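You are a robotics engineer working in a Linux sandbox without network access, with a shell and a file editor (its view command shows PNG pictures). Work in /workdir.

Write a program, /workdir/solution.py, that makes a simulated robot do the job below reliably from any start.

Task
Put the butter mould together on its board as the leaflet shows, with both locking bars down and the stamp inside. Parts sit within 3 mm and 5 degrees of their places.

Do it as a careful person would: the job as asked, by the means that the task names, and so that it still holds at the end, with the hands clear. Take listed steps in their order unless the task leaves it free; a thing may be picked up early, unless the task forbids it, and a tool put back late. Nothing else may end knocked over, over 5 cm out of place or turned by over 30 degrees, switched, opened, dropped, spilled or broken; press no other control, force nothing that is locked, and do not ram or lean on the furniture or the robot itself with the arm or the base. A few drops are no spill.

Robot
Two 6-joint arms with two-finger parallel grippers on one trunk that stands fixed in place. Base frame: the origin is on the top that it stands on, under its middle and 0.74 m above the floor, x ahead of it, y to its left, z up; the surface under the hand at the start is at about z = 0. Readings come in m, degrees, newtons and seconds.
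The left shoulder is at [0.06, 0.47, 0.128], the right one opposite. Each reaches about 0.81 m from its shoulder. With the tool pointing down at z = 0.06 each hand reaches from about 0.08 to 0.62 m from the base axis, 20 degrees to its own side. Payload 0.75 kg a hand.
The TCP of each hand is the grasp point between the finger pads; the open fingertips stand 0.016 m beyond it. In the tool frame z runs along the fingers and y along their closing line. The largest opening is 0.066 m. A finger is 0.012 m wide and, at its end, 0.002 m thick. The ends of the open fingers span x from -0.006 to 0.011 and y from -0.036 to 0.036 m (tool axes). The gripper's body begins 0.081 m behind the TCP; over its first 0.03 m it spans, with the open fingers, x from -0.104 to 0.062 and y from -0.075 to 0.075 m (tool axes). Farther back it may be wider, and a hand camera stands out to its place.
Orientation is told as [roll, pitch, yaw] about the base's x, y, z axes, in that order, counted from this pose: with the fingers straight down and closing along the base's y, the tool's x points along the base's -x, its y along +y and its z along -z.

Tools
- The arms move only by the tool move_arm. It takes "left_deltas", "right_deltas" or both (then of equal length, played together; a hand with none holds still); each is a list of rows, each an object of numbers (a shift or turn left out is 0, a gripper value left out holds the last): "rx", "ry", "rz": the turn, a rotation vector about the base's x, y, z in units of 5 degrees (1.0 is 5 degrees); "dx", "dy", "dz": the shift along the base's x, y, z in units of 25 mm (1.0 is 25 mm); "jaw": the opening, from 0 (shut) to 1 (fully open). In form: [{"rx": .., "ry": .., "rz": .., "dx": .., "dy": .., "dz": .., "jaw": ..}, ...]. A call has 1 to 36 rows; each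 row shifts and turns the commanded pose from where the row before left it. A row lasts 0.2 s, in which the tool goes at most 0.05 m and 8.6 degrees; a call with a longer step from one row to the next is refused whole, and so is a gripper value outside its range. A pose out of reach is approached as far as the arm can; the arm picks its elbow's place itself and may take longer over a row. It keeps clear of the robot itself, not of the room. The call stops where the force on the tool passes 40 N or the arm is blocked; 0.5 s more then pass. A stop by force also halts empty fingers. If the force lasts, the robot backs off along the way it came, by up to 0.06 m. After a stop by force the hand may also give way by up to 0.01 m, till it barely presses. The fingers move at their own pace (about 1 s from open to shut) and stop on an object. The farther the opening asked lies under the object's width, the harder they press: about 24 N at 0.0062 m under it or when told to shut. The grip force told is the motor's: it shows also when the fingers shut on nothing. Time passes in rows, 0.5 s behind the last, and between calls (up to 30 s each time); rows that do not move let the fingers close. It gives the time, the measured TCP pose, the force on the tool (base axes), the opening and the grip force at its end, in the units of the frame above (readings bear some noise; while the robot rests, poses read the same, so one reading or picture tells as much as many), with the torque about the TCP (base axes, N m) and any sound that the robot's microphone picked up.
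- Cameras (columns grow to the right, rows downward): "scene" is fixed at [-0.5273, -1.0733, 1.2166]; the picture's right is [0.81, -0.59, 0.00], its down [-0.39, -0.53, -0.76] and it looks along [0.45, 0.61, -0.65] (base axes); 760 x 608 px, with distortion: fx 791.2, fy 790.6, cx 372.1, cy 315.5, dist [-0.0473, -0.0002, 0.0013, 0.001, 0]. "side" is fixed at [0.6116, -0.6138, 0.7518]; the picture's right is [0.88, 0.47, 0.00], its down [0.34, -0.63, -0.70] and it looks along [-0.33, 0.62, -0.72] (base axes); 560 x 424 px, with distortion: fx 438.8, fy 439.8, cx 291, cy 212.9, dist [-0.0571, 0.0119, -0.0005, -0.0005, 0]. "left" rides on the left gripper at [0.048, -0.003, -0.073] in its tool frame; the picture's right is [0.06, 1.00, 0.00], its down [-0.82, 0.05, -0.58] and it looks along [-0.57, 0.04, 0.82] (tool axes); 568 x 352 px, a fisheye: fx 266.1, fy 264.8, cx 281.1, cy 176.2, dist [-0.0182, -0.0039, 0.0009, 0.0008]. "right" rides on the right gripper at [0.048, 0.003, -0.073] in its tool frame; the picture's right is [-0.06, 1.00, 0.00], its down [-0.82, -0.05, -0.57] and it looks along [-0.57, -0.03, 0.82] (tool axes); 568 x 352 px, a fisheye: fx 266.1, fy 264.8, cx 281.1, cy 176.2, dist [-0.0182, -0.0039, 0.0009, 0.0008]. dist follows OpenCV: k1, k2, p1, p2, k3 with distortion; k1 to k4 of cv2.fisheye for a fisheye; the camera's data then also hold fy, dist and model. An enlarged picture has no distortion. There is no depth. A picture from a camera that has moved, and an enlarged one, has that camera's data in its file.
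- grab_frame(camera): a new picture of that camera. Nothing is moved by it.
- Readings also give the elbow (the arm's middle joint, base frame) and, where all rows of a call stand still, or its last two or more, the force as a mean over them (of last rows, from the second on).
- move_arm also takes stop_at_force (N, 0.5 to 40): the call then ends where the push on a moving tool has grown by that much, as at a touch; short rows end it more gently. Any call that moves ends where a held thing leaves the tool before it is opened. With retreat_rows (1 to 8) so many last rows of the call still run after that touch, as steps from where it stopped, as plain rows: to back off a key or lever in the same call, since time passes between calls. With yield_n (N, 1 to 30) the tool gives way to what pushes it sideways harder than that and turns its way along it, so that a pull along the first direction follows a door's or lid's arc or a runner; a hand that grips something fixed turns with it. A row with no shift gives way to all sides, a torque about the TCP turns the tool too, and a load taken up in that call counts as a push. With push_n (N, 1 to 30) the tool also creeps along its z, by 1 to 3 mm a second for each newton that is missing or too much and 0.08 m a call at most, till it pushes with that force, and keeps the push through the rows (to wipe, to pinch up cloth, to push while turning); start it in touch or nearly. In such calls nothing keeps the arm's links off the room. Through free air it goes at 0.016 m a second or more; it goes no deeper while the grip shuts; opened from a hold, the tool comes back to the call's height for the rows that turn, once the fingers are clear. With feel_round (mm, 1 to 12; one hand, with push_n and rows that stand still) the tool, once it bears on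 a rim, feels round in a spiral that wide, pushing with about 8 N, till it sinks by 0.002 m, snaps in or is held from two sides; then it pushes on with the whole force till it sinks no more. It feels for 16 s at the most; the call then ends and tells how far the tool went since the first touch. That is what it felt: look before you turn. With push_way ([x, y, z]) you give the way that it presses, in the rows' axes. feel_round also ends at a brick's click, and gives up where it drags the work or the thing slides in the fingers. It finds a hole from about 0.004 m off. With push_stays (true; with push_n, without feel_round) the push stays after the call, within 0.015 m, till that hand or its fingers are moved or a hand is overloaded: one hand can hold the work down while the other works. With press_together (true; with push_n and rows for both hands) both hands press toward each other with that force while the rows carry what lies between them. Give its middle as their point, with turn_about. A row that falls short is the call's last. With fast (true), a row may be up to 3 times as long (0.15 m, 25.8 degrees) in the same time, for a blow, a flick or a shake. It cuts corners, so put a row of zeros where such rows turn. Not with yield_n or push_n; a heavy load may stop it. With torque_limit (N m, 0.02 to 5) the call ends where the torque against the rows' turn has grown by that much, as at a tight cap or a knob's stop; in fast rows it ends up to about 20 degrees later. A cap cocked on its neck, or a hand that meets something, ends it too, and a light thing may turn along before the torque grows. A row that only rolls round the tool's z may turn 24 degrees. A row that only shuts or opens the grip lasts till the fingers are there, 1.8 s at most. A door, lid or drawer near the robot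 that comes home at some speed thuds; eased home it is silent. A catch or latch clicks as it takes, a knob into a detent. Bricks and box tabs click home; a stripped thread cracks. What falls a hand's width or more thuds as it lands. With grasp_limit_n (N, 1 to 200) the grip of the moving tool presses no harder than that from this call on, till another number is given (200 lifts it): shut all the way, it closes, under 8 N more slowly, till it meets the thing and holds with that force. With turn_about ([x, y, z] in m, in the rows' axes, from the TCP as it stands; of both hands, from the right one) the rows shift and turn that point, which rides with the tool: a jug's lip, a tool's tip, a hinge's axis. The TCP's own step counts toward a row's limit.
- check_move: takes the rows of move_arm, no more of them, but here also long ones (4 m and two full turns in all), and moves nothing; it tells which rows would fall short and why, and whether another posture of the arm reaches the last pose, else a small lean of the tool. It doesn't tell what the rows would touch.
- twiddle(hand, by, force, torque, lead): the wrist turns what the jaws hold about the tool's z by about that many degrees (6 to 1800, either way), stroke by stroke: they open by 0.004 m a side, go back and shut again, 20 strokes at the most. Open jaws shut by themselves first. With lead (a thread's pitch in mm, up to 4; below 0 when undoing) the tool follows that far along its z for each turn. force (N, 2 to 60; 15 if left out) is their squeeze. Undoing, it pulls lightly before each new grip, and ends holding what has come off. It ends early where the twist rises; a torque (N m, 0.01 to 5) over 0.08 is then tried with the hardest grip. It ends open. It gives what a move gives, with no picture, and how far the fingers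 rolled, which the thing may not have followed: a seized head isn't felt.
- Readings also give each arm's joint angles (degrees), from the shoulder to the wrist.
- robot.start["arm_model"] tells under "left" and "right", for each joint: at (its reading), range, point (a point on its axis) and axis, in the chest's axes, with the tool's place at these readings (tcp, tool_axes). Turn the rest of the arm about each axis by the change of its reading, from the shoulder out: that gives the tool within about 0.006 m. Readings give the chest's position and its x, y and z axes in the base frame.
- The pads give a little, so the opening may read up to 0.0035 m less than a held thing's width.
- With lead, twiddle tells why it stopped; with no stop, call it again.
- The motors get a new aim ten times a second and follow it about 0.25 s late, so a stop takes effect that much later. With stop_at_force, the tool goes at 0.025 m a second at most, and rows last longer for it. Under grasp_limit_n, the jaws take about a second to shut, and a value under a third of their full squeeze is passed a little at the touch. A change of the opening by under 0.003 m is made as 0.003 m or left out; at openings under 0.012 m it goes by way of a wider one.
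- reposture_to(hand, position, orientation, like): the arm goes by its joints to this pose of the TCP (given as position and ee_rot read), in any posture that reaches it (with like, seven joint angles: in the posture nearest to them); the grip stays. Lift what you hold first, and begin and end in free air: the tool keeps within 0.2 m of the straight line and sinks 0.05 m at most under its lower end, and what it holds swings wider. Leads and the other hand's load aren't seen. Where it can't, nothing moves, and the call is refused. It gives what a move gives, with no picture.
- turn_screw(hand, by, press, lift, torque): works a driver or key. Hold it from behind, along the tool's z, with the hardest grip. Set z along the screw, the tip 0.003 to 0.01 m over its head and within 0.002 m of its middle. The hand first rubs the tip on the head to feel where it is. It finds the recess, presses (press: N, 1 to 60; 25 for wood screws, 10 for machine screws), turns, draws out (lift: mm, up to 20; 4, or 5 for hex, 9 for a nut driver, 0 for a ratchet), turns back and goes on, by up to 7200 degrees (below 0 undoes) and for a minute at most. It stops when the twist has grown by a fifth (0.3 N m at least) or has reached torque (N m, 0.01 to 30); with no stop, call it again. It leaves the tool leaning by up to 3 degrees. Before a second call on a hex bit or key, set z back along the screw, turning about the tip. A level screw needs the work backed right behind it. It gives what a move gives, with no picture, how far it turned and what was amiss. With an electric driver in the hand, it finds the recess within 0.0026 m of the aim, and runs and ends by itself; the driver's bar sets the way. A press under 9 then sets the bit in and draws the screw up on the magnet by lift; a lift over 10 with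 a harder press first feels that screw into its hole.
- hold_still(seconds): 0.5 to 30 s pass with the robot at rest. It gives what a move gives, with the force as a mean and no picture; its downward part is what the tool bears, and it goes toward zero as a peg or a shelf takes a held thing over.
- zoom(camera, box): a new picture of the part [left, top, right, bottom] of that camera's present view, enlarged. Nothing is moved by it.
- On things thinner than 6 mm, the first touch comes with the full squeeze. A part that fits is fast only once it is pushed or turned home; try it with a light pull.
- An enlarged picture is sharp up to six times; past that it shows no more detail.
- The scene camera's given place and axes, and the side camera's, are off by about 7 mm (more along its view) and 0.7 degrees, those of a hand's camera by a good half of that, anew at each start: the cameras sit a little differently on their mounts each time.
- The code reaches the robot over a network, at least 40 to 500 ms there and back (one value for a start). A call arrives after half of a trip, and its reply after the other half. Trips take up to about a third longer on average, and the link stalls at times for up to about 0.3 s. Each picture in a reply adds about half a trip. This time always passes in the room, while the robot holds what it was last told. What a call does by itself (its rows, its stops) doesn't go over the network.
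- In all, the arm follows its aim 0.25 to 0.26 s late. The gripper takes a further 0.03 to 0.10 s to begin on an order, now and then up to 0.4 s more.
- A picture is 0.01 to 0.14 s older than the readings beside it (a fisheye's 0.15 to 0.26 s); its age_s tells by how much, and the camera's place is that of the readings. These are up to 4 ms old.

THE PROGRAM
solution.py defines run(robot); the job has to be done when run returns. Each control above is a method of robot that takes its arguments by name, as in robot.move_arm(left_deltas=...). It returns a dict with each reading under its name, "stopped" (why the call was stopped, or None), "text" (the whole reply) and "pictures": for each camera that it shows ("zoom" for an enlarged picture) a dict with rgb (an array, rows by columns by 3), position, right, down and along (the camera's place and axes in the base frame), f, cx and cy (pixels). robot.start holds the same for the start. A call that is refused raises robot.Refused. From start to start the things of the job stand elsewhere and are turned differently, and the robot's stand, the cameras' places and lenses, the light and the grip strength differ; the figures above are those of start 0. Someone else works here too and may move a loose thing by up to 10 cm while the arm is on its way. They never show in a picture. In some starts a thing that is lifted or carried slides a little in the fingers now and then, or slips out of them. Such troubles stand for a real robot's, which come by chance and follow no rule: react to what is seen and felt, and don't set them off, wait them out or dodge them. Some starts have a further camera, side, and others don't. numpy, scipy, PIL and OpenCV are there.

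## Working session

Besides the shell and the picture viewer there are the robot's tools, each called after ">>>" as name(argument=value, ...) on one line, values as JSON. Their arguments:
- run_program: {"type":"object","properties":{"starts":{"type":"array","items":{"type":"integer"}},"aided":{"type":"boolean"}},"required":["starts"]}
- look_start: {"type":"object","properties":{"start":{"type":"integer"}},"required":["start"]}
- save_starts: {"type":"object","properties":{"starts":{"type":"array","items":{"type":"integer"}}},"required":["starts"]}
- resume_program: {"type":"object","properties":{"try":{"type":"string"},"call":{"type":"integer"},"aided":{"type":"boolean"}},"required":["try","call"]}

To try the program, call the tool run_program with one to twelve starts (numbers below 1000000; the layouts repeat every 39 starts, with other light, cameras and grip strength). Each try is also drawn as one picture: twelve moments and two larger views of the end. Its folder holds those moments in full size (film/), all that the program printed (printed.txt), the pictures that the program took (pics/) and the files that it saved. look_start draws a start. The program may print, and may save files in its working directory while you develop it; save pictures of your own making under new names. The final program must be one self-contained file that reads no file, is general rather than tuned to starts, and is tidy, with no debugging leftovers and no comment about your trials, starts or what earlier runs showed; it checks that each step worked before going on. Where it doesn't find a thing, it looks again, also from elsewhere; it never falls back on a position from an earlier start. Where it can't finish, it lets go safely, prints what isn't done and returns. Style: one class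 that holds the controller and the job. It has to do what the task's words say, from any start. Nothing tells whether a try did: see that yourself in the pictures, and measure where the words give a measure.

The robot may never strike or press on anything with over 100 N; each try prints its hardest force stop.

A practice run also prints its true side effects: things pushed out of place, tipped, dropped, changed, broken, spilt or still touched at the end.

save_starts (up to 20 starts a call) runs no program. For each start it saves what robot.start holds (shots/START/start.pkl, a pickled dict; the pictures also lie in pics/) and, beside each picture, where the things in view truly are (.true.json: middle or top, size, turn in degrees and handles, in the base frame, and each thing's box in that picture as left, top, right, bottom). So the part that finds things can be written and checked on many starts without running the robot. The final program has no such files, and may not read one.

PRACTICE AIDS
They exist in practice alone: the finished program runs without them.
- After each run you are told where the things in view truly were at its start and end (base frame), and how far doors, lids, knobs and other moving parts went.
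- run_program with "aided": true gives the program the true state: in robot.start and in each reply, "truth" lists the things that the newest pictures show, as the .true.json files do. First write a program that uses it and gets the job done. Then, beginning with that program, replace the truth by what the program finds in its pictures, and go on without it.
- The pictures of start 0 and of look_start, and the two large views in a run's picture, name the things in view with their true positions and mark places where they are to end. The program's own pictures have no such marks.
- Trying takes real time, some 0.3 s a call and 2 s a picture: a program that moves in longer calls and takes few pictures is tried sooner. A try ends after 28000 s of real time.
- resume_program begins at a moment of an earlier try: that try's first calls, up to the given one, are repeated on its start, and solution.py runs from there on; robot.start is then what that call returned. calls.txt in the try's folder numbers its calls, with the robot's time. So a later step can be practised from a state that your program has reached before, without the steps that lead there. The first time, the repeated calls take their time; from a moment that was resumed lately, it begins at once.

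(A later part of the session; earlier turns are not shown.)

```bash
cd /workdir; cat src/a_head.py src/b_init.py src/c_vision.py
```

```text
"""Puts the butter mould together: sides, ends, locking bars and stamp, in the leaflet's order.

The parts are found and followed by fitting their edges to the pictures. The same fit tells where
each hand truly is, so the arms' readings only have to bridge the short way between two looks.
A pose is a 4 x 4 matrix. A part's origin is the middle of its bottom, x its length, y its thickness.
"""
import itertools
import re
from types import SimpleNamespace

import cv2
import numpy as np
from scipy.spatial.transform import Rotation

MM = 0.001
DEG = np.pi / 180
DOWN = np.diag([-1.0, 1.0, -1.0, 1.0])

# Size (length, thickness, height) and cut-outs (x, y and z ranges) of the parts, in mm.
SHAPES = {
    "board": ((250, 130, 22), [((-105.6, 105.6), (s * 29.4, s * 46.6), (14, 22)) for s in (-1, 1)]),
    "side": ((210, 16, 60), [cut for s in (-1, 1) for cut in (
        ((s * 49.4, s * 62.6), (3, 8), (0, 60)), ((s * 74.4, s * 91.6), (-8, 8), (52, 60)))]),
    "end": ((69, 12, 52), []),
    "bar": ((128, 16, 28), [((s * 29.4, s * 46.6), (-8, 8), (0, 10)) for s in (-1, 1)]),
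    "stamp": ((97, 58, 14), []),
}
STAMP_HANDLE = [(13, 14, 20), (9, 20, 62), (16, 62, 84)]  # radius, from and to, in mm
BEVEL, KNOB_BEVEL = 0.8 * MM, 6 * MM
# Places on the board, in the leaflet's order: x, y, z in mm and the turn in degrees.
PLACES = {
    "side": [(0, -38, 14, 0), (0, 38, 14, 180)],
    "end": [(-56, 0, 22, 90), (56, 0, 22, 90)],
    "bar": [(-83, 0, 56, 90), (83, 0, 56, 90)],
    "stamp": [(0, 0, 22, 0)],
}
# Height of the grip on the part and its width there, in mm.
GRIP_HEIGHT = {"side": 41, "end": 38, "bar": 25, "stamp": 73}
GRIP_WIDTH = {"side": 16, "end": 12, "bar": 16, "stamp": 32}
# The way into a place: height and shift toward the leading end in mm, and tilt in degrees. One end
# enters first with room to spare and is then brought up to its wall, which lines up the other end.
ENTRIES = {
    "side": [(14, -1.8, 2.2), (9.5, -1.8, 2.2), (7, 1.0, 2.2), (4, 1.0, 1.8), (0, 0, 0)],
    "end": [(58.5, -1.4, 7), (53.5, -1.4, 7), (50, 1.3, 7), (45, 1.3, 7), (36, 0, 0), (0, 0, 0)],
    "bar": [(17, 1.0, 6), (15, 1.0, 6), (12, -1.0, 6), (9.5, 0.8, 5), (7.5, 0.8, 5), (4.5, -0.8, 4), (0, 0, 0)],
    "stamp": [(58, -1.2, 7), (53, -1.2, 7), (50.5, 1.0, 7), (45, 1.0, 6), (36, 0, 0), (0, 0, 0)],
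}
# The roll about its length, in degrees, at which a fallen part lies on the table.
FALLEN = {"side": 90, "end": 90, "bar": 90, "stamp": 101.5}
JAMMED = 11.5 * DEG  # the lean at which a side wedges in its slot
# Sideways shifts, in mm, by which a part that rests on a rim feels for the opening.
SEARCH = (0, 0, 0, 0.9, 0.9, -0.9, -0.9, 1.7, 1.7, -1.7, -1.7)

SETBACKS = 25  # so often the robot looks again and goes on, before it gives up

TABLE_COLOUR = (0.8, 1.0, 0.795)  # red, green and blue under white light
LEAFLET_LEAN = 30 * DEG
LEAFLET_FOOT = (420 * MM, 193 * MM)
# The map of the table on which things are searched for.
CELL = 4 * MM
MAP_X, MAP_Y = np.arange(-0.5, 0.85, CELL), np.arange(-0.7, 0.7, CELL)

FULL_OPENING = 66 * MM
FINGERTIP = 16 * MM  # how far the fingers reach beyond the TCP
TRAVEL_HEIGHT = 115 * MM
APPROACH = 25 * MM  # how far behind the close look at a part the hand takes its first one
UPPER_ARM, FOREARM, HAND = 0.306, 0.300, 0.200
BASE_RADIUS, BASE_HEIGHT = 0.132, 0.073  # the room round an arm's foot that the robot keeps the fingers out of
# How far, either way, a joint's command can move before friction lets the joint follow.
PLAY = np.array([0.18, 0.5, 0.25, 0.1, 0.05, 0.35]) * DEG
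STIFFNESS = 1.4 / MM  # N for each m by which the command lies beyond a touch
# Boxes (low and high corner, in mm) round the hand's body, in the tool frame.
HAND_BOXES = [((-30, -75, -111), (30, 75, -78)), ((-125, -25, -150), (-30, 25, -85)), ((30, -25, -105), (72, 25, -60)),
              ((-14, -45, -78), (20, 45, -38)), ((-30, -35, -230), (30, 35, -111))]
# Outline of a finger: x, the distance outward from its pad, and z, in mm.
FINGER_OUTLINE = [(10.8, 16.6, -15), (6, 1.1, 16), (6, 0, 16), (-4, 0, 16), (-9.5, 0, -35)]
# Parts of a hand camera's picture to enlarge, as shares of its width and height.
WIDE, NEAR = (0, 0, 1, 1), (0.176, 0, 0.824, 0.5)
# How far, in pixels, the rounds of a fit look for an edge.
WIDE_SPANS = (14, 10, 7, 5, 3, 2)
# The rounds of a search for a part in any pose: the blur in mm, and how many poses go on.
HUNT = ((10, 1000), (7, 400), (5, 150), (3, 50), (1.5, 20))


class Record(SimpleNamespace):
    """Named fields; two records are the same only if they are one object."""
    __eq__, __ne__, __hash__ = object.__eq__, object.__ne__, object.__hash__


def pose(xyz=(0, 0, 0), turn=(0, 0, 0)):
    """The pose with this shift and rotation vector; for many turns, as many poses."""
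    T = np.tile(np.eye(4), np.shape(turn)[:-1] + (1, 1))
    T[..., :3, :3] = Rotation.from_rotvec(turn).as_matrix()
    T[..., :3, 3] = xyz
    return T


def upright(x, y, z, yaw):
    return pose((x, y, z), (0, 0, yaw))


def yaw_of(T):
    return np.arctan2(T[1, 0], T[0, 0])


def inv(T):
    out = np.eye(4)
    out[:3, :3] = T[:3, :3].T
    out[:3, 3] = -T[:3, :3].T @ T[:3, 3]
    return out


def carry(T, points):
    return points @ T[:3, :3].T + T[:3, 3]


def gap(A, B):
    """Shift and turn from pose A to pose B, in the axes of A."""
    D = inv(A) @ B
    return np.r_[D[:3, 3], Rotation.from_matrix(D[:3, :3]).as_rotvec()]


def twist(A, B):
    """Shift and turn from pose A to pose B, in the base's axes."""
    return np.r_[B[:3, 3] - A[:3, 3], Rotation.from_matrix(B[:3, :3] @ A[:3, :3].T).as_rotvec()]


def twisted(T, move):
    out = pose(turn=move[3:]) @ T
    out[:3, 3] = T[:3, 3] + move[:3]
    return out


def raised(T, height):
    return pose((0, 0, height)) @ T


def tilt_of(T, axis=2):
    """How far one of the pose's axes is off the vertical, whichever way it points."""
    return np.arccos(min(abs(T[2, axis]), 1))


def off_down(T):
    """How far the pose's z is from pointing straight down."""
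    return np.arccos(np.clip(-T[2, 2], -1, 1))


def withdrawn(T, grip, distance):
    """The tool at a distance from its grip on a part: above an upright part, else backward along the fingers."""
    return raised(T @ grip, distance) if T[2, 2] > 0.99 else T @ grip @ pose((0, 0, -distance))


def spread(shift, turn):
    """Six numbers in m and radians from shifts in mm and turns in degrees."""
    return np.r_[np.broadcast_to(shift, 3) * MM, np.broadcast_to(turn, 3) * DEG]


def unit(v):
    return v / (np.linalg.norm(v, axis=-1, keepdims=True) + 1e-12)


def lattice(*axes):
    return np.stack(np.meshgrid(*axes, indexing="ij"), -1).reshape(-1, len(axes))


def finger_points(width=16 * MM):
    """Points on the outside of the fingers as they come down round a thing of this width."""
    return np.array([(x, s * (y + width / MM / 2), z) for x in (-6, 8) for s in (-1, 1) for y, z in ((7, 16), (20, -12))]) * MM


def box_points(low, high, step):
    return lattice(*[np.linspace(a, b, int(np.ceil((b - a) / step)) + 1) for a, b in zip(low, high)])


def without(things, others):
    return [thing for thing in things if thing not in others]


def share_of(mask, region):
    return (mask & region).sum() / max(region.sum(), 1)


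def sample(image, uv, outside=0.0):
    """The picture's values at the pixels uv, of any shape."""
    flat = uv.reshape(-1, 2).astype(np.float32)
    padded = np.resize(flat, (len(flat) // 1024 + 1, 1024, 2))
    values = cv2.remap(image, padded, None, cv2.INTER_LINEAR, borderValue=outside)
    return values.reshape((-1,) + image.shape[2:])[:len(flat)].reshape(uv.shape[:-1] + image.shape[2:])


def camera_pose(picture):
    u, _, vt = np.linalg.svd(np.array([picture["right"], picture["down"], picture["along"]]).T)
    T = pose(picture["position"])
    T[:3, :3] = u @ vt
    return T


MAST = pose((0.012, 0, 0.05), (0, -16 * DEG, 0))  # the robot's own pole, along z


class MouldBuilder:
    def __init__(self, robot):
        self.robot = robot
        self.models = {kind: self.build_model(kind) for kind in SHAPES}
        self.hand_points = np.vstack([box_points(low, high, 30) for low, high in HAND_BOXES]) * MM
        self.board = Record(kind="board", T=np.eye(4), seat=None)
        self.lost = [self.board] + [Record(kind=kind, T=None, seat=None) for kind in PLACES for _ in PLACES[kind]]
        self.parts, self.leaflet, self.wall = [], None, None
        self.table = np.ones((len(MAP_X), len(MAP_Y)), np.float32)
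        self.random = np.random.default_rng(0)
        self.fixed = [self.new_eye(name) for name in ("scene", "side") if name in robot.start["pictures"]]
        self.arms = [self.new_arm(name) for name in ("left", "right")]
        self.take_readings(robot.start)

    def new_eye(self, name):
        """A camera, with the gains that take out its colour cast."""
        first = self.robot.start["pictures"][name]
        rgb = cv2.GaussianBlur(first["rgb"].astype(np.float32), (0, 0), 1.5)
        r, g, b = cv2.split(rgb)
        table = (g > 50) & (g > 1.03 * r) & (2 * g > 1.15 * (r + b))
        gains = TABLE_COLOUR / np.median(rgb[table] / g[table, None], axis=0) if table.sum() > 500 else np.ones(3)
        return Record(name=name, T=camera_pose(first), first=first, gains=gains, doubt=spread(8, 0.8))

    def new_arm(self, name):
        start = self.robot.start
        read = self.read_pose(start, name)
        shoulder = np.add(start["chest position"], start["arm_model"][name]["point"][1])
        eye = self.new_eye(name)
        return Record(name=name, shoulder=shoulder, read=read, eye=eye, mount=inv(read) @ eye.T, bias=np.zeros(12),
                      slack=np.zeros(6), last_look=None, mishaps=[], held=None, grip=None, hold=None, taken_from=None)

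    # ---- Models and pictures ----

    @staticmethod
    def build_model(kind):
        """A part as solid boxes, and points along its edges with the two faces that meet there."""
        size, cuts = SHAPES[kind]
        low, high = np.array([-size[0] / 2, -size[1] / 2, 0]), np.array([size[0] / 2, size[1] / 2, size[2]])
        cuts = [np.sort(cut, axis=1) for cut in cuts]
        grid = [np.unique([low[a], high[a]] + [v for cut in cuts for v in cut[a]]) for a in range(3)]
        middles = np.stack(np.meshgrid(*[(g[1:] + g[:-1]) / 2 for g in grid], indexing="ij"), -1)
        solid = np.ones(middles.shape[:3], bool)
        for cut in cuts:
            solid &= ~((middles > cut[:, 0]) & (middles < cut[:, 1])).all(-1)
        boxes = [[[g[i + k] for g, i in zip(grid, cell)] for k in (0, 1)] for cell in np.argwhere(solid)]
        rows, axes = [], np.eye(3)
        for a, b, c in ((0, 1, 2), (1, 2, 0), (2, 0, 1)):
            cells = np.pad(solid, 1).transpose(a, b, c)
            for j, k in itertools.product(range(len(grid[b])), range(len(grid[c]))):
                at = 0
                for around, stretch in itertools.groupby(tuple(q.ravel()) for q in cells[1:-1, j:j + 2, k:k + 2]):
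                    start, at = at, at + len(list(stretch))
                    if sum(around) not in (1, 3):
                        continue
                    convex = sum(around) == 1
                    signs = (np.array(divmod(around.index(convex), 2)) * 2 - 1) * (-1 if convex else 1)
                    first, last = grid[a][start] + 1.5, grid[a][at] - 1.5
                    edge = rows[-1][-1] + 1 if rows else 0
                    for t in np.linspace(first, last, max(3, int((last - first) / 3))):
                        point = axes[a] * t + axes[b] * grid[b][j] + axes[c] * grid[c][k]
                        rows.append(np.r_[point * MM, axes[a], axes[b] * signs[0], axes[c] * signs[1], convex, edge])
        hull, straight = [(low, high)], len(rows)
        if kind == "stamp":
            hull += [((-r, -r, z0), (r, r, z1)) for r, z0, z1 in STAMP_HANDLE]
            boxes += [((-r * a, -r * b, z0), (r * a, r * b, z1)) for r, z0, z1 in STAMP_HANDLE
                      for a, b in ((0.9, 0.4), (0.7, 0.7), (0.4, 0.9))]
            radius, bottom, top = STAMP_HANDLE[-1]
            for (z, up), k in itertools.product(((bottom, -1), (top, 1)), range(36)):
                out, along = upright(0, 0, 0, k * 10 * DEG)[:3, :2].T
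                rows.append(np.r_[(out * radius + [0, 0, z]) * MM, along, out, 0, 0, up, 1, rows[-1][-1] + (k % 6 == 0)])
        rows = np.array(rows)
        return Record(
            size=np.array(size) * MM, middle=(low + high) / 2 * MM, boxes=np.array(boxes) * MM, hull=np.array(hull) * MM,
            body=np.vstack([box_points(*box, 20) for box in hull]) * MM, point=rows[:, :3], along=rows[:, 3:6],
            face1=rows[:, 6:9], face2=rows[:, 9:12], convex=rows[:, 12] > 0, edge=rows[:, 13].astype(int),
            bevel=np.where(np.arange(len(rows)) < straight, BEVEL, KNOB_BEVEL) * rows[:, 12])

    @staticmethod
    def make_view(picture, eye):
        """Sorts a picture's pixels into wood, table, paper and robot."""
        rgb = (picture["rgb"] * eye.gains).astype(np.float32)
        r, g, b = cv2.split(cv2.GaussianBlur(rgb, (0, 0), 0.7))
        tones = cv2.merge([(r + g + b) / 3, 1.5 * (r - g)])
        r, g, b = cv2.split(cv2.GaussianBlur(rgb, (0, 0), 1.0))
        red, blue = (r - g) / (r + g + 6), (g - b) / (g + b + 6)
        wood = (red > 0.025) & (red + blue > 0.12)
        table = (red < -0.05) & (blue > 0.02)
        dark = (~wood & ~table & (g < 100) | (g < 40) & (np.abs(red) < 0.08)).astype(np.uint8)
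        robot = cv2.dilate(cv2.morphologyEx(dark, cv2.MORPH_OPEN, np.ones((5, 5))), np.ones((7, 7))) > 0
        return Record(eye=eye, f=picture["f"], centre=np.array([picture["cx"], picture["cy"]]), rgb=rgb,
                               size=np.array(rgb.shape[1::-1]), tones=tones, wood=wood, table=table, robot=robot,
                               paper=~wood & ~table & (g > 100))

    def snap(self, eye, shares):
        """An enlarged picture of a part of the camera's view, given in shares of its width and height."""
        box = np.clip(shares, 0, 1) * np.tile(eye.first["rgb"].shape[1::-1], 2)
        reply = self.robot.zoom(camera=eye.name, box=[int(round(v)) for v in box])
        return self.make_view(reply["pictures"]["zoom"], eye)

    def snap_around(self, eye, centre, radius):
        """A fixed camera's picture of a ball round the centre, or None where that is out of its view."""
        first, local = eye.first, carry(inv(eye.T), np.asarray(centre))
        size = np.array(first["rgb"].shape[1::-1])
        middle = (local[:2] / local[2] * first["f"] + [first["cx"], first["cy"]]) / size
        if local[2] < 0.1 or np.abs(middle - 0.5).max() > 0.5:
            return None
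        half = np.clip(radius / local[2] * first["f"] / size[0], 1 / 12, 1 / 2)
        middle = np.clip(middle, half, 1 - half)
        return self.snap(eye, np.r_[middle - half, middle + half])

    @staticmethod
    def project(view, points):
        local = carry(inv(view.eye.T), points)
        return local[..., :2] / np.maximum(local[..., 2:], 1e-3) * view.f + view.centre, local

    # ---- Fitting the models to the pictures ----

    def ray_hits(self, origin, points, parts):
        """Where the rays from origin through the points first enter a part; 1 is at the point."""
        first = np.full(len(points), np.inf)
        for part in parts:
            back, boxes = inv(part.T), self.models[part.kind].boxes
            start = carry(back, origin)
            step = 1 / (carry(back, points) - start + 1e-12)
            a, b = (boxes[:, 0].min(0) - start) * step, (boxes[:, 1].max(0) - start) * step
            near = np.flatnonzero(np.minimum(a, b).max(1) < np.maximum(a, b).min(1))
            if len(near):
                a, b = (boxes[:, 0, None] - start) * step[near], (boxes[:, 1, None] - start) * step[near]
                enter, leave = np.minimum(a, b).max(2), np.maximum(a, b).min(2)
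                first[near] = np.minimum(first[near], np.where((enter < leave) & (enter > 0), enter, np.inf).min(0))
        return first

    def visible_edges(self, view, part, parts):
        """The part's edge points that this view shows. Free ones are on its outline, with no part behind."""
        model, R, origin = self.models[part.kind], part.T[:3, :3], view.eye.T[:3, 3]
        point = carry(part.T, model.point)
        uv, local = self.project(view, point)
        sight = unit(origin - point)
        n1, n2 = model.face1 @ R.T, model.face2 @ R.T
        facing = np.sort([(n1 * sight).sum(1), (n2 * sight).sum(1)], axis=0).T
        keep = np.where(model.convex, facing[:, 1], facing[:, 0]) > 0
        keep = np.flatnonzero(keep & (local[:, 2] > 0.02) & (uv > 6).all(1) & (uv < view.size - 7).all(1))
        keep = keep[~view.robot[uv[keep, 1].astype(int), uv[keep, 0].astype(int)]]
        point, sight, n1, n2, facing, local, convex, bevel = (
            x[keep] for x in (point, sight, n1, n2, facing, local, model.convex, model.bevel))
        reach = np.linalg.norm(local, axis=1)
        across = np.cross(model.along[keep] @ R.T, sight)
        seen = np.linalg.norm(across, axis=1) > 0.25
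        across = unit(across) * np.where(((n1 + n2) * across).sum(1) < 0, -1, 1)[:, None]
        outline = convex & (facing[:, 0] <= 0)
        beside = point + across * (outline * 2.5 * reach / view.f)[:, None]
        hit, hit_beside = np.split(self.ray_hits(origin, np.r_[point + (n1 + n2) * 0.1 * MM, beside], parts), 2)
        seen &= (hit > 1 - 0.3 * MM / reach) & (hit_beside > 1 - 1.5 * MM / reach) & (outline | (bevel <= BEVEL))
        point += bevel[:, None] * (np.where(outline[:, None], across, unit(n1 + n2)) - n1 - n2)
        return Record(
            view=view, part=part, point=carry(inv(part.T), point[seen]), edge=model.edge[keep][seen],
            normal=unit((across @ view.eye.T[:3, :3])[seen, :2]), scale=view.f / local[seen, 2],
            outline=outline[seen], free=(outline & np.isinf(hit_beside))[seen])

    def match_edges(self, e, span):
        """Looks across each edge point, as far as span pixels, for the step in brightness or from wood to table."""
        e.uv = self.project(e.view, carry(e.part.T, e.point))[0]
        steps = np.arange(-np.ceil(span) - 2, np.ceil(span) + 2.01, 0.5)
        line = e.uv[:, None] + steps[:, None] * e.normal[:, None]
        tangent = e.normal[:, None, ::-1] * [1, -1]
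        profile = sum(cv2.remap(e.view.tones, (line + k * tangent).astype(np.float32), None, cv2.INTER_LINEAR,
                                borderMode=cv2.BORDER_REPLICATE) for k in (-1.5, 0, 1.5)) / 3
        slope = (profile[:, 3:] + profile[:, 2:-1] - profile[:, 1:-2] - profile[:, :-3]) / 2
        by_colour = e.free & (sample(e.view.paper.astype(np.float32), line[:, -1]) < 0.5)
        strength = np.where(by_colour[:, None], np.maximum(-slope[..., 1], 0), np.linalg.norm(slope, axis=2))
        middle, at = strength[:, 1:-1], (steps[4:-1] + steps[1:-4]) / 2
        peak = (middle >= strength[:, :-2]) & (middle > strength[:, 2:]) & (middle > 2)
        best = (peak * np.minimum(middle, 25) * np.exp(-(at / span) ** 2)).argmax(1)
        rows = np.arange(len(best))
        before, e.strength, after = (strength[rows, best + k] for k in range(3))
        e.miss = at[best] + 0.25 * (before - after) / np.minimum(before - 2 * e.strength + after, -1e-6)
        e.found = peak[rows, best] & (np.abs(e.miss) <= span)
        e.target = e.uv + e.normal * e.miss[:, None]
        return e

    def edges_of(self, views, parts):
        everything = list(parts) + without(self.parts, parts)
        edges = [self.visible_edges(view, part, everything) for view in views for part in parts]
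        return [e for e in edges if len(e.point)]

    def adjust(self, views, parts, ties, spans):
        """Moves cameras and parts till the models' edges lie on the pictures' edges.

        Each tie (body, base, expected, doubt) frees a body and holds it near an expected pose, which
        counts from the base, or from the table where that is None. Gives the matched edges.
        """
        bodies = list(dict.fromkeys(tie[0] for tie in ties))
        columns = {body: slice(6 * k, 6 * k + 6) for k, body in enumerate(bodies)}
        for index, span in enumerate(spans):
            if index % 2 == 0:
                edges = self.edges_of(views, parts)
            for e in edges:
                self.match_edges(e, span)
            for step in range(3):
                terms = [self.edge_term(e, span, span / (2 + 2 * step)) for e in edges]
                terms += [self.tie_term(*tie) for tie in ties]
                H, g = np.eye(6 * len(bodies)) * 1e-6, np.zeros(6 * len(bodies))
                for miss, weight, slopes in terms:
                    slopes = [(columns[body], J) for body, J in slopes if body in columns]
                    for rows, J in slopes:
                        g[rows] += J.T @ (weight * miss)
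                        for cols, K in slopes:
                            H[rows, cols] += J.T @ (K * weight[:, None])
                for body, move in zip(bodies, -np.linalg.solve(H, g).reshape(-1, 6)):
                    body.T = body.T @ pose(move[:3], move[3:])
        return [self.match_edges(e, 2.5) for e in self.edges_of(views, parts)]

    def edge_term(self, e, span, width):
        view, part = e.view, e.part
        uv, local = self.project(view, carry(part.T, e.point))
        miss = ((uv - e.target) * e.normal).sum(1)
        slope = np.c_[e.normal, -(e.normal * local[:, :2]).sum(1) / local[:, 2]] * (view.f / local[:, 2:])
        own = slope @ view.eye.T[:3, :3].T @ part.T[:3, :3]
        sigma = np.hypot(0.3, 0.12 * MM * e.scale) * np.where(e.outline, 1, 2) + 0.1 * max(span - 3, 0)
        weight = (e.found & (e.free | (span <= 4))) * np.minimum(e.strength / 8, 1) / sigma ** 2
        weight /= np.sqrt(np.maximum(np.bincount(e.edge)[e.edge], 3))
        weight /= (1 + (miss / np.maximum(1.5 * sigma, width)) ** 2) ** 2
        return miss, weight, [(view.eye, -np.c_[slope, np.cross(local, slope)]), (part, np.c_[own, np.cross(e.point, own)])]

    @staticmethod
    def tie_term(body, base, expected, doubt):
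        home = expected if base is None else base.T @ expected
        slopes = [(body, np.kron(np.eye(2), home[:3, :3].T @ body.T[:3, :3]))]
        if base is not None:
            J = np.kron(np.eye(2), -expected[:3, :3].T)
            J[:3, 3:] = -expected[:3, :3].T @ np.cross(np.eye(3), carry(inv(base.T), body.T[:3, 3])).T
            slopes.append((base, J))
        return gap(home, body.T), doubt ** -2.0, slopes

    @staticmethod
    def support(edges, part, least=12):
        """The share of the part's visible outline that the pictures bear out."""
        edges = [e for e in edges if e.part is part]
        good = sum((e.outline & e.found & (np.abs(e.miss) < 1 + 0.2 * MM * e.scale)).sum() for e in edges)
        return good / max(sum(e.outline.sum() for e in edges), least)

    def turn_eye(self, view, parts, limit):
        """Turns a camera by up to limit, so that the parts' outlines lie between wood and table."""
        edges = self.edges_of([view], parts)
        if sum(e.free.sum() for e in edges) < 20:
            return
        uv = np.vstack([self.project(view, carry(e.part.T, e.point[e.free]))[0] for e in edges])
        normal = np.vstack([e.normal[e.free] for e in edges])
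        step = limit / 7
        margin = max(2.0, step * view.f)
        wood, table = (cv2.GaussianBlur(mask.astype(np.float32), (0, 0), margin / 2)
                       for mask in (view.wood, view.table + 0.6 * view.paper))
        turns = lattice(np.arange(-7, 8), np.arange(-7, 8), np.arange(-6, 7, 2)) * step
        matrices = Rotation.from_rotvec(turns).as_matrix()

        def seen(image, side):
            rays = np.c_[(uv + side * margin * normal - view.centre) / view.f, np.ones(len(uv))] @ matrices
            return sample(image, rays[..., :2] / rays[..., 2:] * view.f + view.centre)

        score = (seen(wood, -1) * seen(table, 1)).mean(1)
        best = np.argmax(score * (1 - 0.15 * (turns ** 2).sum(1) / limit ** 2))
        if score[best] > 0.2:
            view.eye.T = view.eye.T @ pose(turn=turns[best])

    def find_mount(self, arm):
        """Finds where the camera truly sits on the hand, from the open fingers in its picture."""
        view = self.snap(arm.eye, NEAR)
        corners = np.array(FINGER_OUTLINE) * MM + [0, arm.opening / 2, 0]
        point = np.vstack([np.linspace(a, b, n + 2)[1:-1] for a, b, n in zip(corners, corners[1:], (30, 0, 10, 30))])
        along = np.repeat(np.diff(corners, axis=0), (30, 0, 10, 30), axis=0)
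        point, along = np.r_[point, point * [1, -1, 1]], np.r_[along, -along * [1, -1, 1]]
        brightness = np.log(view.rgb.mean(2) + 20)
        shift = np.zeros(3)
        for step, count in ((2.0, 8), (0.7, 4), (0.25, 4), (0.1, 3)):
            margin = 1 + 2 * step
            image = cv2.GaussianBlur(brightness, (0, 0), margin / 2)
            shifts = shift + lattice(*[np.arange(-count, count + 1) * step * MM] * 3)
            local = (point - arm.mount[:3, 3] - shifts[:, None]) @ arm.mount[:3, :3]
            uv = local[..., :2] / local[..., 2:] * view.f + view.centre
            normal = unit(np.cross(local, along @ arm.mount[:3, :3])[..., :2])
            inside, outside = (sample(image, uv + side * margin * normal, np.nan) for side in (-1, 1))
            contrast = np.nan_to_num(np.tanh(2 * (outside - inside)))
            shift = shifts[contrast.sum(1).argmax()]
        arm.mount = pose(shift) @ arm.mount
        self.update(arm)
```

```bash
cd /workdir; cat src/d_motion.py src/e_look.py
```

```text
    # ---- The arms ----

    @staticmethod
    def read_pose(reply, name):
        T = pose(reply[name + "_position"])
        T[:3, :3] = Rotation.from_euler("xyz", reply[name + "_ee_rot"], degrees=True).as_matrix()
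        return T @ DOWN

    def take_readings(self, reply):
        for arm in self.arms:
            arm.read = self.read_pose(reply, arm.name)
            arm.opening = reply[arm.name + "_grip_width"]
            arm.force = np.array(reply[arm.name + "_wrist_force"])
            self.update(arm)

    def update(self, arm):
        """Works out from the reading where the tool, its camera and the held part truly are."""
        arm.tool = twisted(arm.read, self.bias_slopes(arm, arm.read) @ arm.bias)
        arm.eye.T, arm.eye.doubt = arm.tool @ arm.mount, spread(8, 3)
        if arm.last_look is not None:
            way = twist(arm.last_look, arm.read)
            way = min(np.linalg.norm(way[:3]) + 0.1 * np.linalg.norm(way[3:]), 0.4)
            arm.eye.doubt = spread(0.5 + 10 * way, 0.15 + 2.5 * way)
        if arm.held:
            arm.held.T = arm.tool @ arm.grip

    @staticmethod
    def linkage(arm, T):
        """The arm's posture, elbow up, with the tool at the pose T."""
        wrist = T[:3, 3] - HAND * T[:3, 2]
        out = wrist - arm.shoulder
        span, radial, up = np.linalg.norm(out), unit(out * [1, 1, 0]), np.array([0, 0, 1.0])
        rise = np.arcsin(out[2] / span) + np.arccos(min(1, (UPPER_ARM ** 2 + span ** 2 - FOREARM ** 2) / (2 * UPPER_ARM * span)))
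        elbow = arm.shoulder + UPPER_ARM * (np.cos(rise) * radial + np.sin(rise) * up)
        forearm, hinge = unit(wrist - elbow), np.array([-radial[1], radial[0], 0])
        pitch = unit(np.cross(forearm, T[:3, 2]))
        return Record(
            span=span, bend=np.arccos(forearm @ T[:3, 2]), roll=np.arctan2(-pitch @ T[:3, 0], pitch @ T[:3, 1]),
            elbow=elbow, wrist=wrist, axes=np.array([up, hinge, hinge, forearm, pitch, T[:3, 2]]),
            pivots=np.array([arm.shoulder, arm.shoulder, elbow, wrist, wrist, wrist]))

    def bias_slopes(self, arm, T):
        """How the tool is displaced by errors of the six joints, of its own set, and of the arm's place."""
        link = self.linkage(arm, T)
        slopes = np.zeros((6, 12))
        slopes[:, :6] = np.c_[np.cross(link.axes, T[:3, 3] - link.pivots), link.axes].T
        slopes[3:, 6:9], slopes[:3, 9:] = T[:3, :3], np.eye(3)
        return slopes

    def learn_bias(self, arm, tool):
        """Takes in that the tool was seen at this pose."""
        slopes = self.bias_slopes(arm, arm.read)
        weights = np.r_[[0.5 * DEG] * 3, [1 * DEG] * 3, [0.4 * DEG] * 3, [8 * MM] * 3] ** 2
        miss = twist(arm.read, tool) - slopes @ arm.bias
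        arm.bias = arm.bias + weights * (slopes.T @ np.linalg.solve(slopes * weights @ slopes.T, miss))
        arm.last_look = arm.read
        self.update(arm)

    def reading_for(self, arm, tool):
        read = tool
        for _ in range(3):
            read = twisted(tool, -self.bias_slopes(arm, read) @ arm.bias)
        return read

    def joint_moves(self, arm, move):
        return np.linalg.solve(self.bias_slopes(arm, arm.read)[:, :6], move)

    @staticmethod
    def rows_for(moves):
        return [dict(zip(("dx", "dy", "dz", "rx", "ry", "rz"), map(float, move / spread(25, 5)))) for move in moves]

    def send(self, arm, moves, opening=None, **manner):
        """Plays the moves, one row each, lets the arm come to rest, and keeps track of the joints' play."""
        rows, before = self.rows_for([*moves, *np.zeros((2, 6))]), arm.read
        if opening is not None:
            rows[0]["jaw"] = float(np.clip(opening / FULL_OPENING, 0, 1))
        for at in range(0, len(rows), 36):
            reply = self.robot.move_arm(**{arm.name + "_deltas": rows[at:at + 36]}, **manner)
            self.take_readings(reply)
            if arm.held and arm.opening < arm.hold.width - 5 * MM:
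                self.lose(arm)
            if reply["stopped"]:
                raise LookupError(reply["stopped"])
        asked = self.joint_moves(arm, moves[-1])
        moved = asked if len(moves) > 1 else self.joint_moves(arm, twist(before, arm.read))
        arm.slack = np.where(np.abs(moved) > 0.15 * DEG, np.sign(moved) * PLAY, np.clip(arm.slack + asked - moved, -PLAY, PLAY))

    def lose(self, arm):
        part, arm.held = arm.held, None
        self.forget(part)
        raise LookupError(f"the {part.kind} slipped out of the fingers")

    def take_up(self, arm, move):
        """What has to be added to a move to take up the play of the joints that it turns."""
        joints = self.joint_moves(arm, move)
        share = np.clip(np.abs(joints) / (0.08 * DEG) - 0.3, 0, 1)
        return self.bias_slopes(arm, arm.read)[:, :6] @ (share * (np.sign(joints) * PLAY - arm.slack))

    def nudge(self, arm, move, opening=None):
        self.send(arm, [move + self.take_up(arm, move)], opening)

    def follow(self, arm, tools, opening=None, pace=15 * MM):
        """Leads the tool through the poses, by at most pace in a row."""
        moves, last = [], arm.read
        for tool in tools:
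            read = self.reading_for(arm, tool)
            move, last = twist(last, read), read
            count = int(max(np.linalg.norm(move[:3]) / pace, np.linalg.norm(move[3:]) / (8.4 * DEG))) + 1
            moves += [move / count] * count
        self.send(arm, [self.take_up(arm, moves[0])] + moves, opening)

    def set_fingers(self, arm, opening):
        self.send(arm, [np.zeros(6)], opening)

    def settle(self, arm, tool, within, opening=None):
        """Brings the soft arm to a pose nearby, to within the given shifts and turns if it can."""
        if opening or (np.abs(twist(arm.tool, tool)) > within).any():
            self.follow(arm, [tool], opening)
        for _ in range(4):
            miss = twist(arm.tool, tool)
            if (np.abs(miss) < within).all() or np.abs(miss[:3]).max() > 20 * MM or np.abs(miss[3:]).max() > 5 * DEG:
                break
            self.nudge(arm, miss * np.where(np.abs(miss) < within / 2, 0, 0.8))
        return bool((np.abs(twist(arm.tool, tool)) < 3 * within).all())

    # ---- Keeping clear ----

    def obstacles(self, *except_for):
        """Boxes (way into their frame, low corner, high corner) round all that the arm must not touch."""
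        boxes = [(inv(part.T), *box) for part in without(self.parts, except_for) for box in self.models[part.kind].hull]
        boxes += [(inv(upright(0, 0, 0, turn)), np.array([-0.044, -0.044, 0]), np.array([0.044, 0.044, 0.085]))
                  for turn in (0, np.pi / 4)]
        boxes.append((inv(MAST), np.array([-0.03, -0.025, 0]), np.array([0.03, 0.025, 0.7])))
        for other in self.arms:
            boxes.append((pose(-other.shoulder), np.array([-0.065, -0.065, -0.13]), np.array([0.065, 0.065, 0.05])))
            boxes.append((pose(-other.shoulder), np.array([-0.21, -0.1, -0.13]), np.array([0.1, 0.1, -0.09])))
        if self.leaflet is not None:
            front = self.leaflet @ pose(turn=(0, LEAFLET_LEAN, 0))
            boxes.append((inv(front), np.array([0, -0.215, 0]), np.array([0.06, 0.215, 0.31])))
            boxes.append((inv(self.leaflet), np.array([0.15, -0.215, 0]), np.array([0.2, 0.215, 0.265])))
            boxes.append((inv(self.wall), np.array([0, -1, 0]), np.array([0.3, 1, 1])))
        return boxes

    @staticmethod
    def clearance(poses, boxes, points):
        """For each pose, how near the points that it carries come to a box."""
        poses = np.array(poses)
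        points = points @ poses[:, :3, :3].transpose(0, 2, 1) + poses[:, None, :3, 3]
        nearest = np.full(len(poses), np.inf)
        for back, low, high in boxes:
            inside = carry(back, points)
            beyond = np.maximum(low - inside, inside - high)
            distance = np.linalg.norm(np.maximum(beyond, 0), axis=2) + np.minimum(beyond.max(2), 0)
            nearest = np.minimum(nearest, distance.min(1))
        return nearest

    def hand_clearance(self, tools, boxes, load=None):
        """For each pose of the tool, how near the hand comes to the table, or it or its load to a box."""
        points = self.hand_points if load is None else np.r_[self.hand_points, load]
        return np.minimum(self.clearance(tools, boxes, points), [carry(tool, self.hand_points)[:, 2].min() for tool in tools])

    @staticmethod
    def crowding(clearance):
        return (np.maximum(25 * MM - clearance, 0) / (12 * MM)) ** 2 + 20 * (clearance < 4 * MM)

    def strain(self, arm, tool):
        """How awkward a pose is for the arm, counting the mishaps that it had there; over 100 out of reach."""
        link = self.linkage(arm, twisted(tool, -self.bias_slopes(arm, tool) @ arm.bias))
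        roll = max(abs(link.roll), abs(self.to_polar(arm, tool)[3]))
        off_mast = np.hypot(*carry(inv(MAST), np.linspace(link.elbow, link.wrist, 12))[:, :2].T).min()
        x, y, z = (carry(tool, finger_points()) - arm.shoulder * [1, 1, 0]).T
        off_base = np.maximum(np.hypot(x, y) - BASE_RADIUS, z - BASE_HEIGHT).min()
        lengths = [0.17 - link.span, link.span - 0.596, 0.07 - off_mast, -0.01 - off_base]
        angles = [20 * DEG - link.bend, link.bend - 121 * DEG, roll - 166 * DEG, off_down(tool) - 75 * DEG]
        beyond = max(max(lengths) / (10 * MM), max(angles) / (5 * DEG))
        if beyond > 0:
            return 100 + 20 * beyond
        mishaps = sum((np.abs(twist(tool, other)) < spread((25, 25, 100), 12)).all() for other in arm.mishaps)
        tight = np.maximum([(link.span - 0.55) / 0.02, (0.11 - off_mast) / 0.015, (0.012 - off_base) / 0.005], 0)
        return tight @ tight + (roll / (160 * DEG)) ** 6 + 8 * mishaps

    @staticmethod
    def to_polar(arm, tool):
        """Bearing and distance from the shoulder, height, the hand's roll, and its lean in two ways."""
        out = tool[:3, 3] - arm.shoulder
        bearing, level = np.arctan2(out[1], out[0]), tool @ DOWN
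        lean_x, lean_y, yaw = Rotation.from_matrix(level[:3, :3]).as_euler("xyz")
        return np.array([bearing, np.hypot(*out[:2]), tool[2, 3], (yaw - bearing + np.pi) % (2 * np.pi) - np.pi, lean_x, lean_y])

    @staticmethod
    def from_polar(arm, polar):
        bearing, distance, height, roll, lean_x, lean_y = polar
        outward = np.array([np.cos(bearing), np.sin(bearing), 0])
        tool = pose(arm.shoulder * [1, 1, 0] + outward * distance + [0, 0, height])
        tool[:3, :3] = Rotation.from_euler("xyz", [lean_x, lean_y, bearing + roll]).as_matrix()
        tool = tool @ DOWN
        wrist = tool[:3, 3] - HAND * tool[:3, 2] - arm.shoulder
        tool[:3, 3] -= outward * max(0, np.hypot(*wrist[:2]) - np.sqrt(0.596 ** 2 - wrist[2] ** 2))
        return tool

    def route(self, arm, goal):
        """A way to the goal over the parts: straight on, or drawn in toward the shoulder, and bent till it is clear."""
        load = carry(arm.grip, self.models[arm.held.kind].body) if arm.held else finger_points()
        height = TRAVEL_HEIGHT - min((np.r_[load, self.hand_points] @ T[2, :3]).min() for T in (arm.tool, goal))
        start, end, boxes = self.to_polar(arm, arm.tool), self.to_polar(arm, goal), self.obstacles(arm.held)
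        step = np.array([4 * DEG, 35 * MM, 30 * MM, 8 * DEG, 6 * DEG, 6 * DEG])

        def way_by(corners):
            corners[:, 2] = np.clip(corners[:, 2], height, 0.36)
            stops = np.vstack([start, corners, end])
            tools = [self.from_polar(arm, polar) for a, b in zip(stops, stops[1:])
                     for polar in np.linspace(a, b, int(np.ceil(np.abs((b - a) / step).max())) + 1)[1:]] or [goal]
            costs = self.crowding(self.hand_clearance(tools, boxes, load) - 8 * MM)
            costs += [self.strain(arm, tool) / 5 for tool in tools]
            clear = all(cost < 1 or tool[2, 3] < height - 5 * MM for cost, tool in zip(costs, tools))
            return Record(corners=corners, tools=tools, cost=costs.sum() + 0.1 * len(tools), clear=clear)

        def drawn_in(aside, distance, early, late):
            corners = np.array([start, start, end, end])
            corners[:2, 0] += aside * DEG
            corners[1:3, 1] = distance
            corners[1:3, 3:] = start[3:] + np.outer((early, late), end[3:] - start[3:])
            return corners

        def bent(corners):
            corners, (first, last) = corners.copy(), np.sort(self.random.integers(0, 4, 2))
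            corners[first:last + 1] += self.random.normal(size=6) * (self.random.random(6) < 0.3) * step * [2, 2, 1.5, 6, 2, 2]
            return corners

        best = way_by(np.linspace(start, end, 4))
        for plan in [*lattice((0, -8, 8), (0.28, 0.36), (0, 1), (1, 0))] + [None] * 120:
            if not best.clear:
                best = min(best, way_by(bent(best.corners) if plan is None else drawn_in(*plan)), key=lambda way: way.cost)
        return best.tools

    def travel(self, arm, goal, opening=None):
        """Goes to the goal by a way in which the robot finds no hindrance."""
        for _ in range(3):
            tools = self.route(arm, goal)
            checked = tools[::-(len(tools) // 36 + 1)][::-1]
            reads = [arm.read] + [self.reading_for(arm, tool) for tool in checked]
            reply = self.robot.check_move(**{arm.name + "_deltas": self.rows_for(map(twist, reads, reads[1:]))})
            hindrance = re.search(r"\(row (\d+): (?!the arm is stretched)", reply["text"])
            if hindrance:
                arm.mishaps.append(checked[int(hindrance[1]) - 1])
                continue
            self.follow(arm, tools, opening, pace=45 * MM)
            if (np.abs(twist(arm.tool, tools[-1])) < spread((35, 35, 55), 8)).all():
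                return
            break
        arm.mishaps.append(goal)
        raise LookupError(f"the {arm.name} arm finds no way")

    def park(self, arm):
        goal = self.from_polar(arm, [np.sign(arm.shoulder[1]) * 5 * DEG, 0.26, 0.24, 0, 0, 0])
        if np.linalg.norm(twist(arm.tool, goal)[:3]) > 0.05:
            self.travel(arm, goal)

    # ---- Looking ----

    def grounded(self, kind, T):
        """The pose, raised or lowered till the part touches the table."""
        return raised(T, -carry(T, self.models[kind].body)[:, 2].min())

    def squared(self, kind, T):
        """The nearest pose in which the part has a face on the table."""
        axis = np.abs(T[2, :3]).argmax()
        turn = unit(np.cross(T[:3, axis] * np.sign(T[2, axis]), [0, 0, 1])) * tilt_of(T, axis)
        return self.grounded(kind, twisted(T, np.r_[0, 0, 0, turn]))

    def plain(self, kind, T):
        """Whether the pose has a face of the part on the table, so that it neither leans nor lies on something."""
        return (np.abs(gap(T, self.squared(kind, T))) < spread(5, 3)).all()

    def flips(self, kind, T):
        """The pose, and the three others in which the part takes up the same room."""
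        middle = pose(self.models[kind].middle)
        return T @ middle @ pose(turn=np.pi * np.eye(4)[:, 1:]) @ inv(middle)

    def tie(self, part, leeway=1, board=None):
        """What is known of a part's pose before a look: it is held, set in the mould, plain on the table, or none of these."""
        for arm in self.arms:
            if arm.held is part:
                slide = gap(np.eye(4), arm.grip @ arm.hold.T)
                expected = pose(slide[:3] * [1, 0, 1], slide[3:] * [0, 1, 0]) @ inv(arm.hold.T)
                pinched = np.abs(arm.hold.T[:3, 1]) > 0.7
                doubt = spread(2, 2) if part.kind == "stamp" else spread(2 - 1.6 * pinched, 0.45 + 1.55 * pinched)
                return part, arm.eye, inv(arm.mount) @ expected, doubt
        if part.seat is not None:
            return part, board or self.board, part.seat, spread((0.6, 0.6, 0.2), (0.6, 0.1, 0.4))
        if not self.plain(part.kind, part.T):
            lowered = self.grounded(part.kind, part.T)
            return part, None, lowered if part.T[2, 3] - lowered[2, 3] < 4 * MM else part.T, spread(2 * leeway, 2 * leeway)
        vertical = np.abs(part.T[2, :3]) > 0.9
        doubt = spread(np.where(vertical, 0.05, leeway), np.where(vertical, 0.7 * leeway, 0.05))
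        return part, None, self.squared(part.kind, part.T), doubt

    def find_in_hand(self, arm, views, edges, enough):
        """Searches between the fingers for a held part that fits the pictures badly. Gives whether it had slid."""
        part, tool, first = arm.held, arm.eye.T @ inv(arm.mount), arm.grip
        present = best = (max(self.support(edges, part) + 0.05, 0.7), first, part.T)
        free = self.clearance([part.T], self.obstacles(part), self.models[part.kind].body)[0] > 3 * MM
        for turn, x, z in lattice((0, -7, 7, -16, 16), (0, -5, 5, -11, 11), (0, 6, -5, 13, 21)) if free else ():
            if best[0] < enough:
                arm.grip = pose((x * MM, 0, z * MM), (0, turn * DEG, 0)) @ first
                part.T = tool @ arm.grip
                support = self.support(self.adjust(views, [part], [self.tie(part)], WIDE_SPANS), part)
                best = max(best, (support - abs(turn) / 400, inv(tool) @ part.T, part.T), key=lambda fit: fit[0])
        _, arm.grip, part.T = best
        return best is not present

    def find_lean(self, side, views):
        """Tries whether a side that does not fit the pictures has wedged aslant in its slot, or has come free."""
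        seat, best = self.own_seat(side), (0.75, side.seat, side.T)
        for way in (0, -1, 1):
            side.seat = seat @ pose((0, 0.7 * MM * way, 1.4 * MM * abs(way)), (JAMMED * way, 0, 0))
            side.T = self.board.T @ side.seat
            support = self.support(self.adjust(views, [side], [self.tie(side)], WIDE_SPANS[2:]), side, 60)
            best = max(best, (support, side.seat, side.T), key=lambda fit: fit[0])
        _, side.seat, side.T = best

    def look(self, arm, centre, zooms=(NEAR,), fixed=False):
        """Fits the hand's camera, and the parts near the centre, to new pictures. Gives the matched edges."""
        views, held, doubt = [self.snap(arm.eye, shares) for shares in zooms], arm.held, arm.eye.doubt
        parts = [part for part in without(self.parts, [held]) if np.hypot(*(part.T[:2, 3] - centre[:2])) < 0.25 or part is self.board]
        ties = [(arm.eye, None, arm.eye.T, doubt)] + [self.tie(part) for part in parts]
        if doubt[3] > 0.5 * DEG:
            self.turn_eye(views[0], parts, 3 * doubt[3])
        if held:
            held.T = arm.eye.T @ inv(arm.mount) @ arm.grip
            parts, ties = parts + [held], ties + [self.tie(held)]
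        edges = self.adjust(views, parts, ties, WIDE_SPANS if doubt[3] > 0.5 * DEG else WIDE_SPANS[2:])
        if held and self.find_in_hand(arm, views, edges, 0.8):
            ties[-1] = self.tie(held)
            edges = self.adjust(views, parts, ties, WIDE_SPANS[2:])
        placed = sum(e.outline.sum() for e in edges if e.part is not held and self.support(edges, e.part) > 0.5) > 20
        if fixed:
            others = list(filter(None, [self.snap_around(eye, held.T[:3, 3] * [1, 1, 0.5], 0.16) for eye in self.fixed]))
            ties = [(view.eye, None, view.eye.T, view.eye.doubt) for view in others] + ties
            edges = self.adjust(views + others, parts, ties, (8, 5, 4, 3, 2, 2) if placed else (28, 20) + WIDE_SPANS)
            if held and self.find_in_hand(arm, views + others, edges, 0.9):
                ties[-1] = self.tie(held)
                edges = self.adjust(views + others, parts, ties, WIDE_SPANS[2:])
            placed = placed or self.support([e for e in edges if e.view in others], held) > 0.6
        for side in self.seated("side"):
            if side in parts and self.support(edges, side) < 0.6:
                self.find_lean(side, views)
        if held and self.support(edges, held) > 0.5:
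            arm.grip = arm.mount @ inv(arm.eye.T) @ held.T
        if placed:
            self.learn_bias(arm, arm.eye.T @ inv(arm.mount))
        self.update(arm)
        return edges
```

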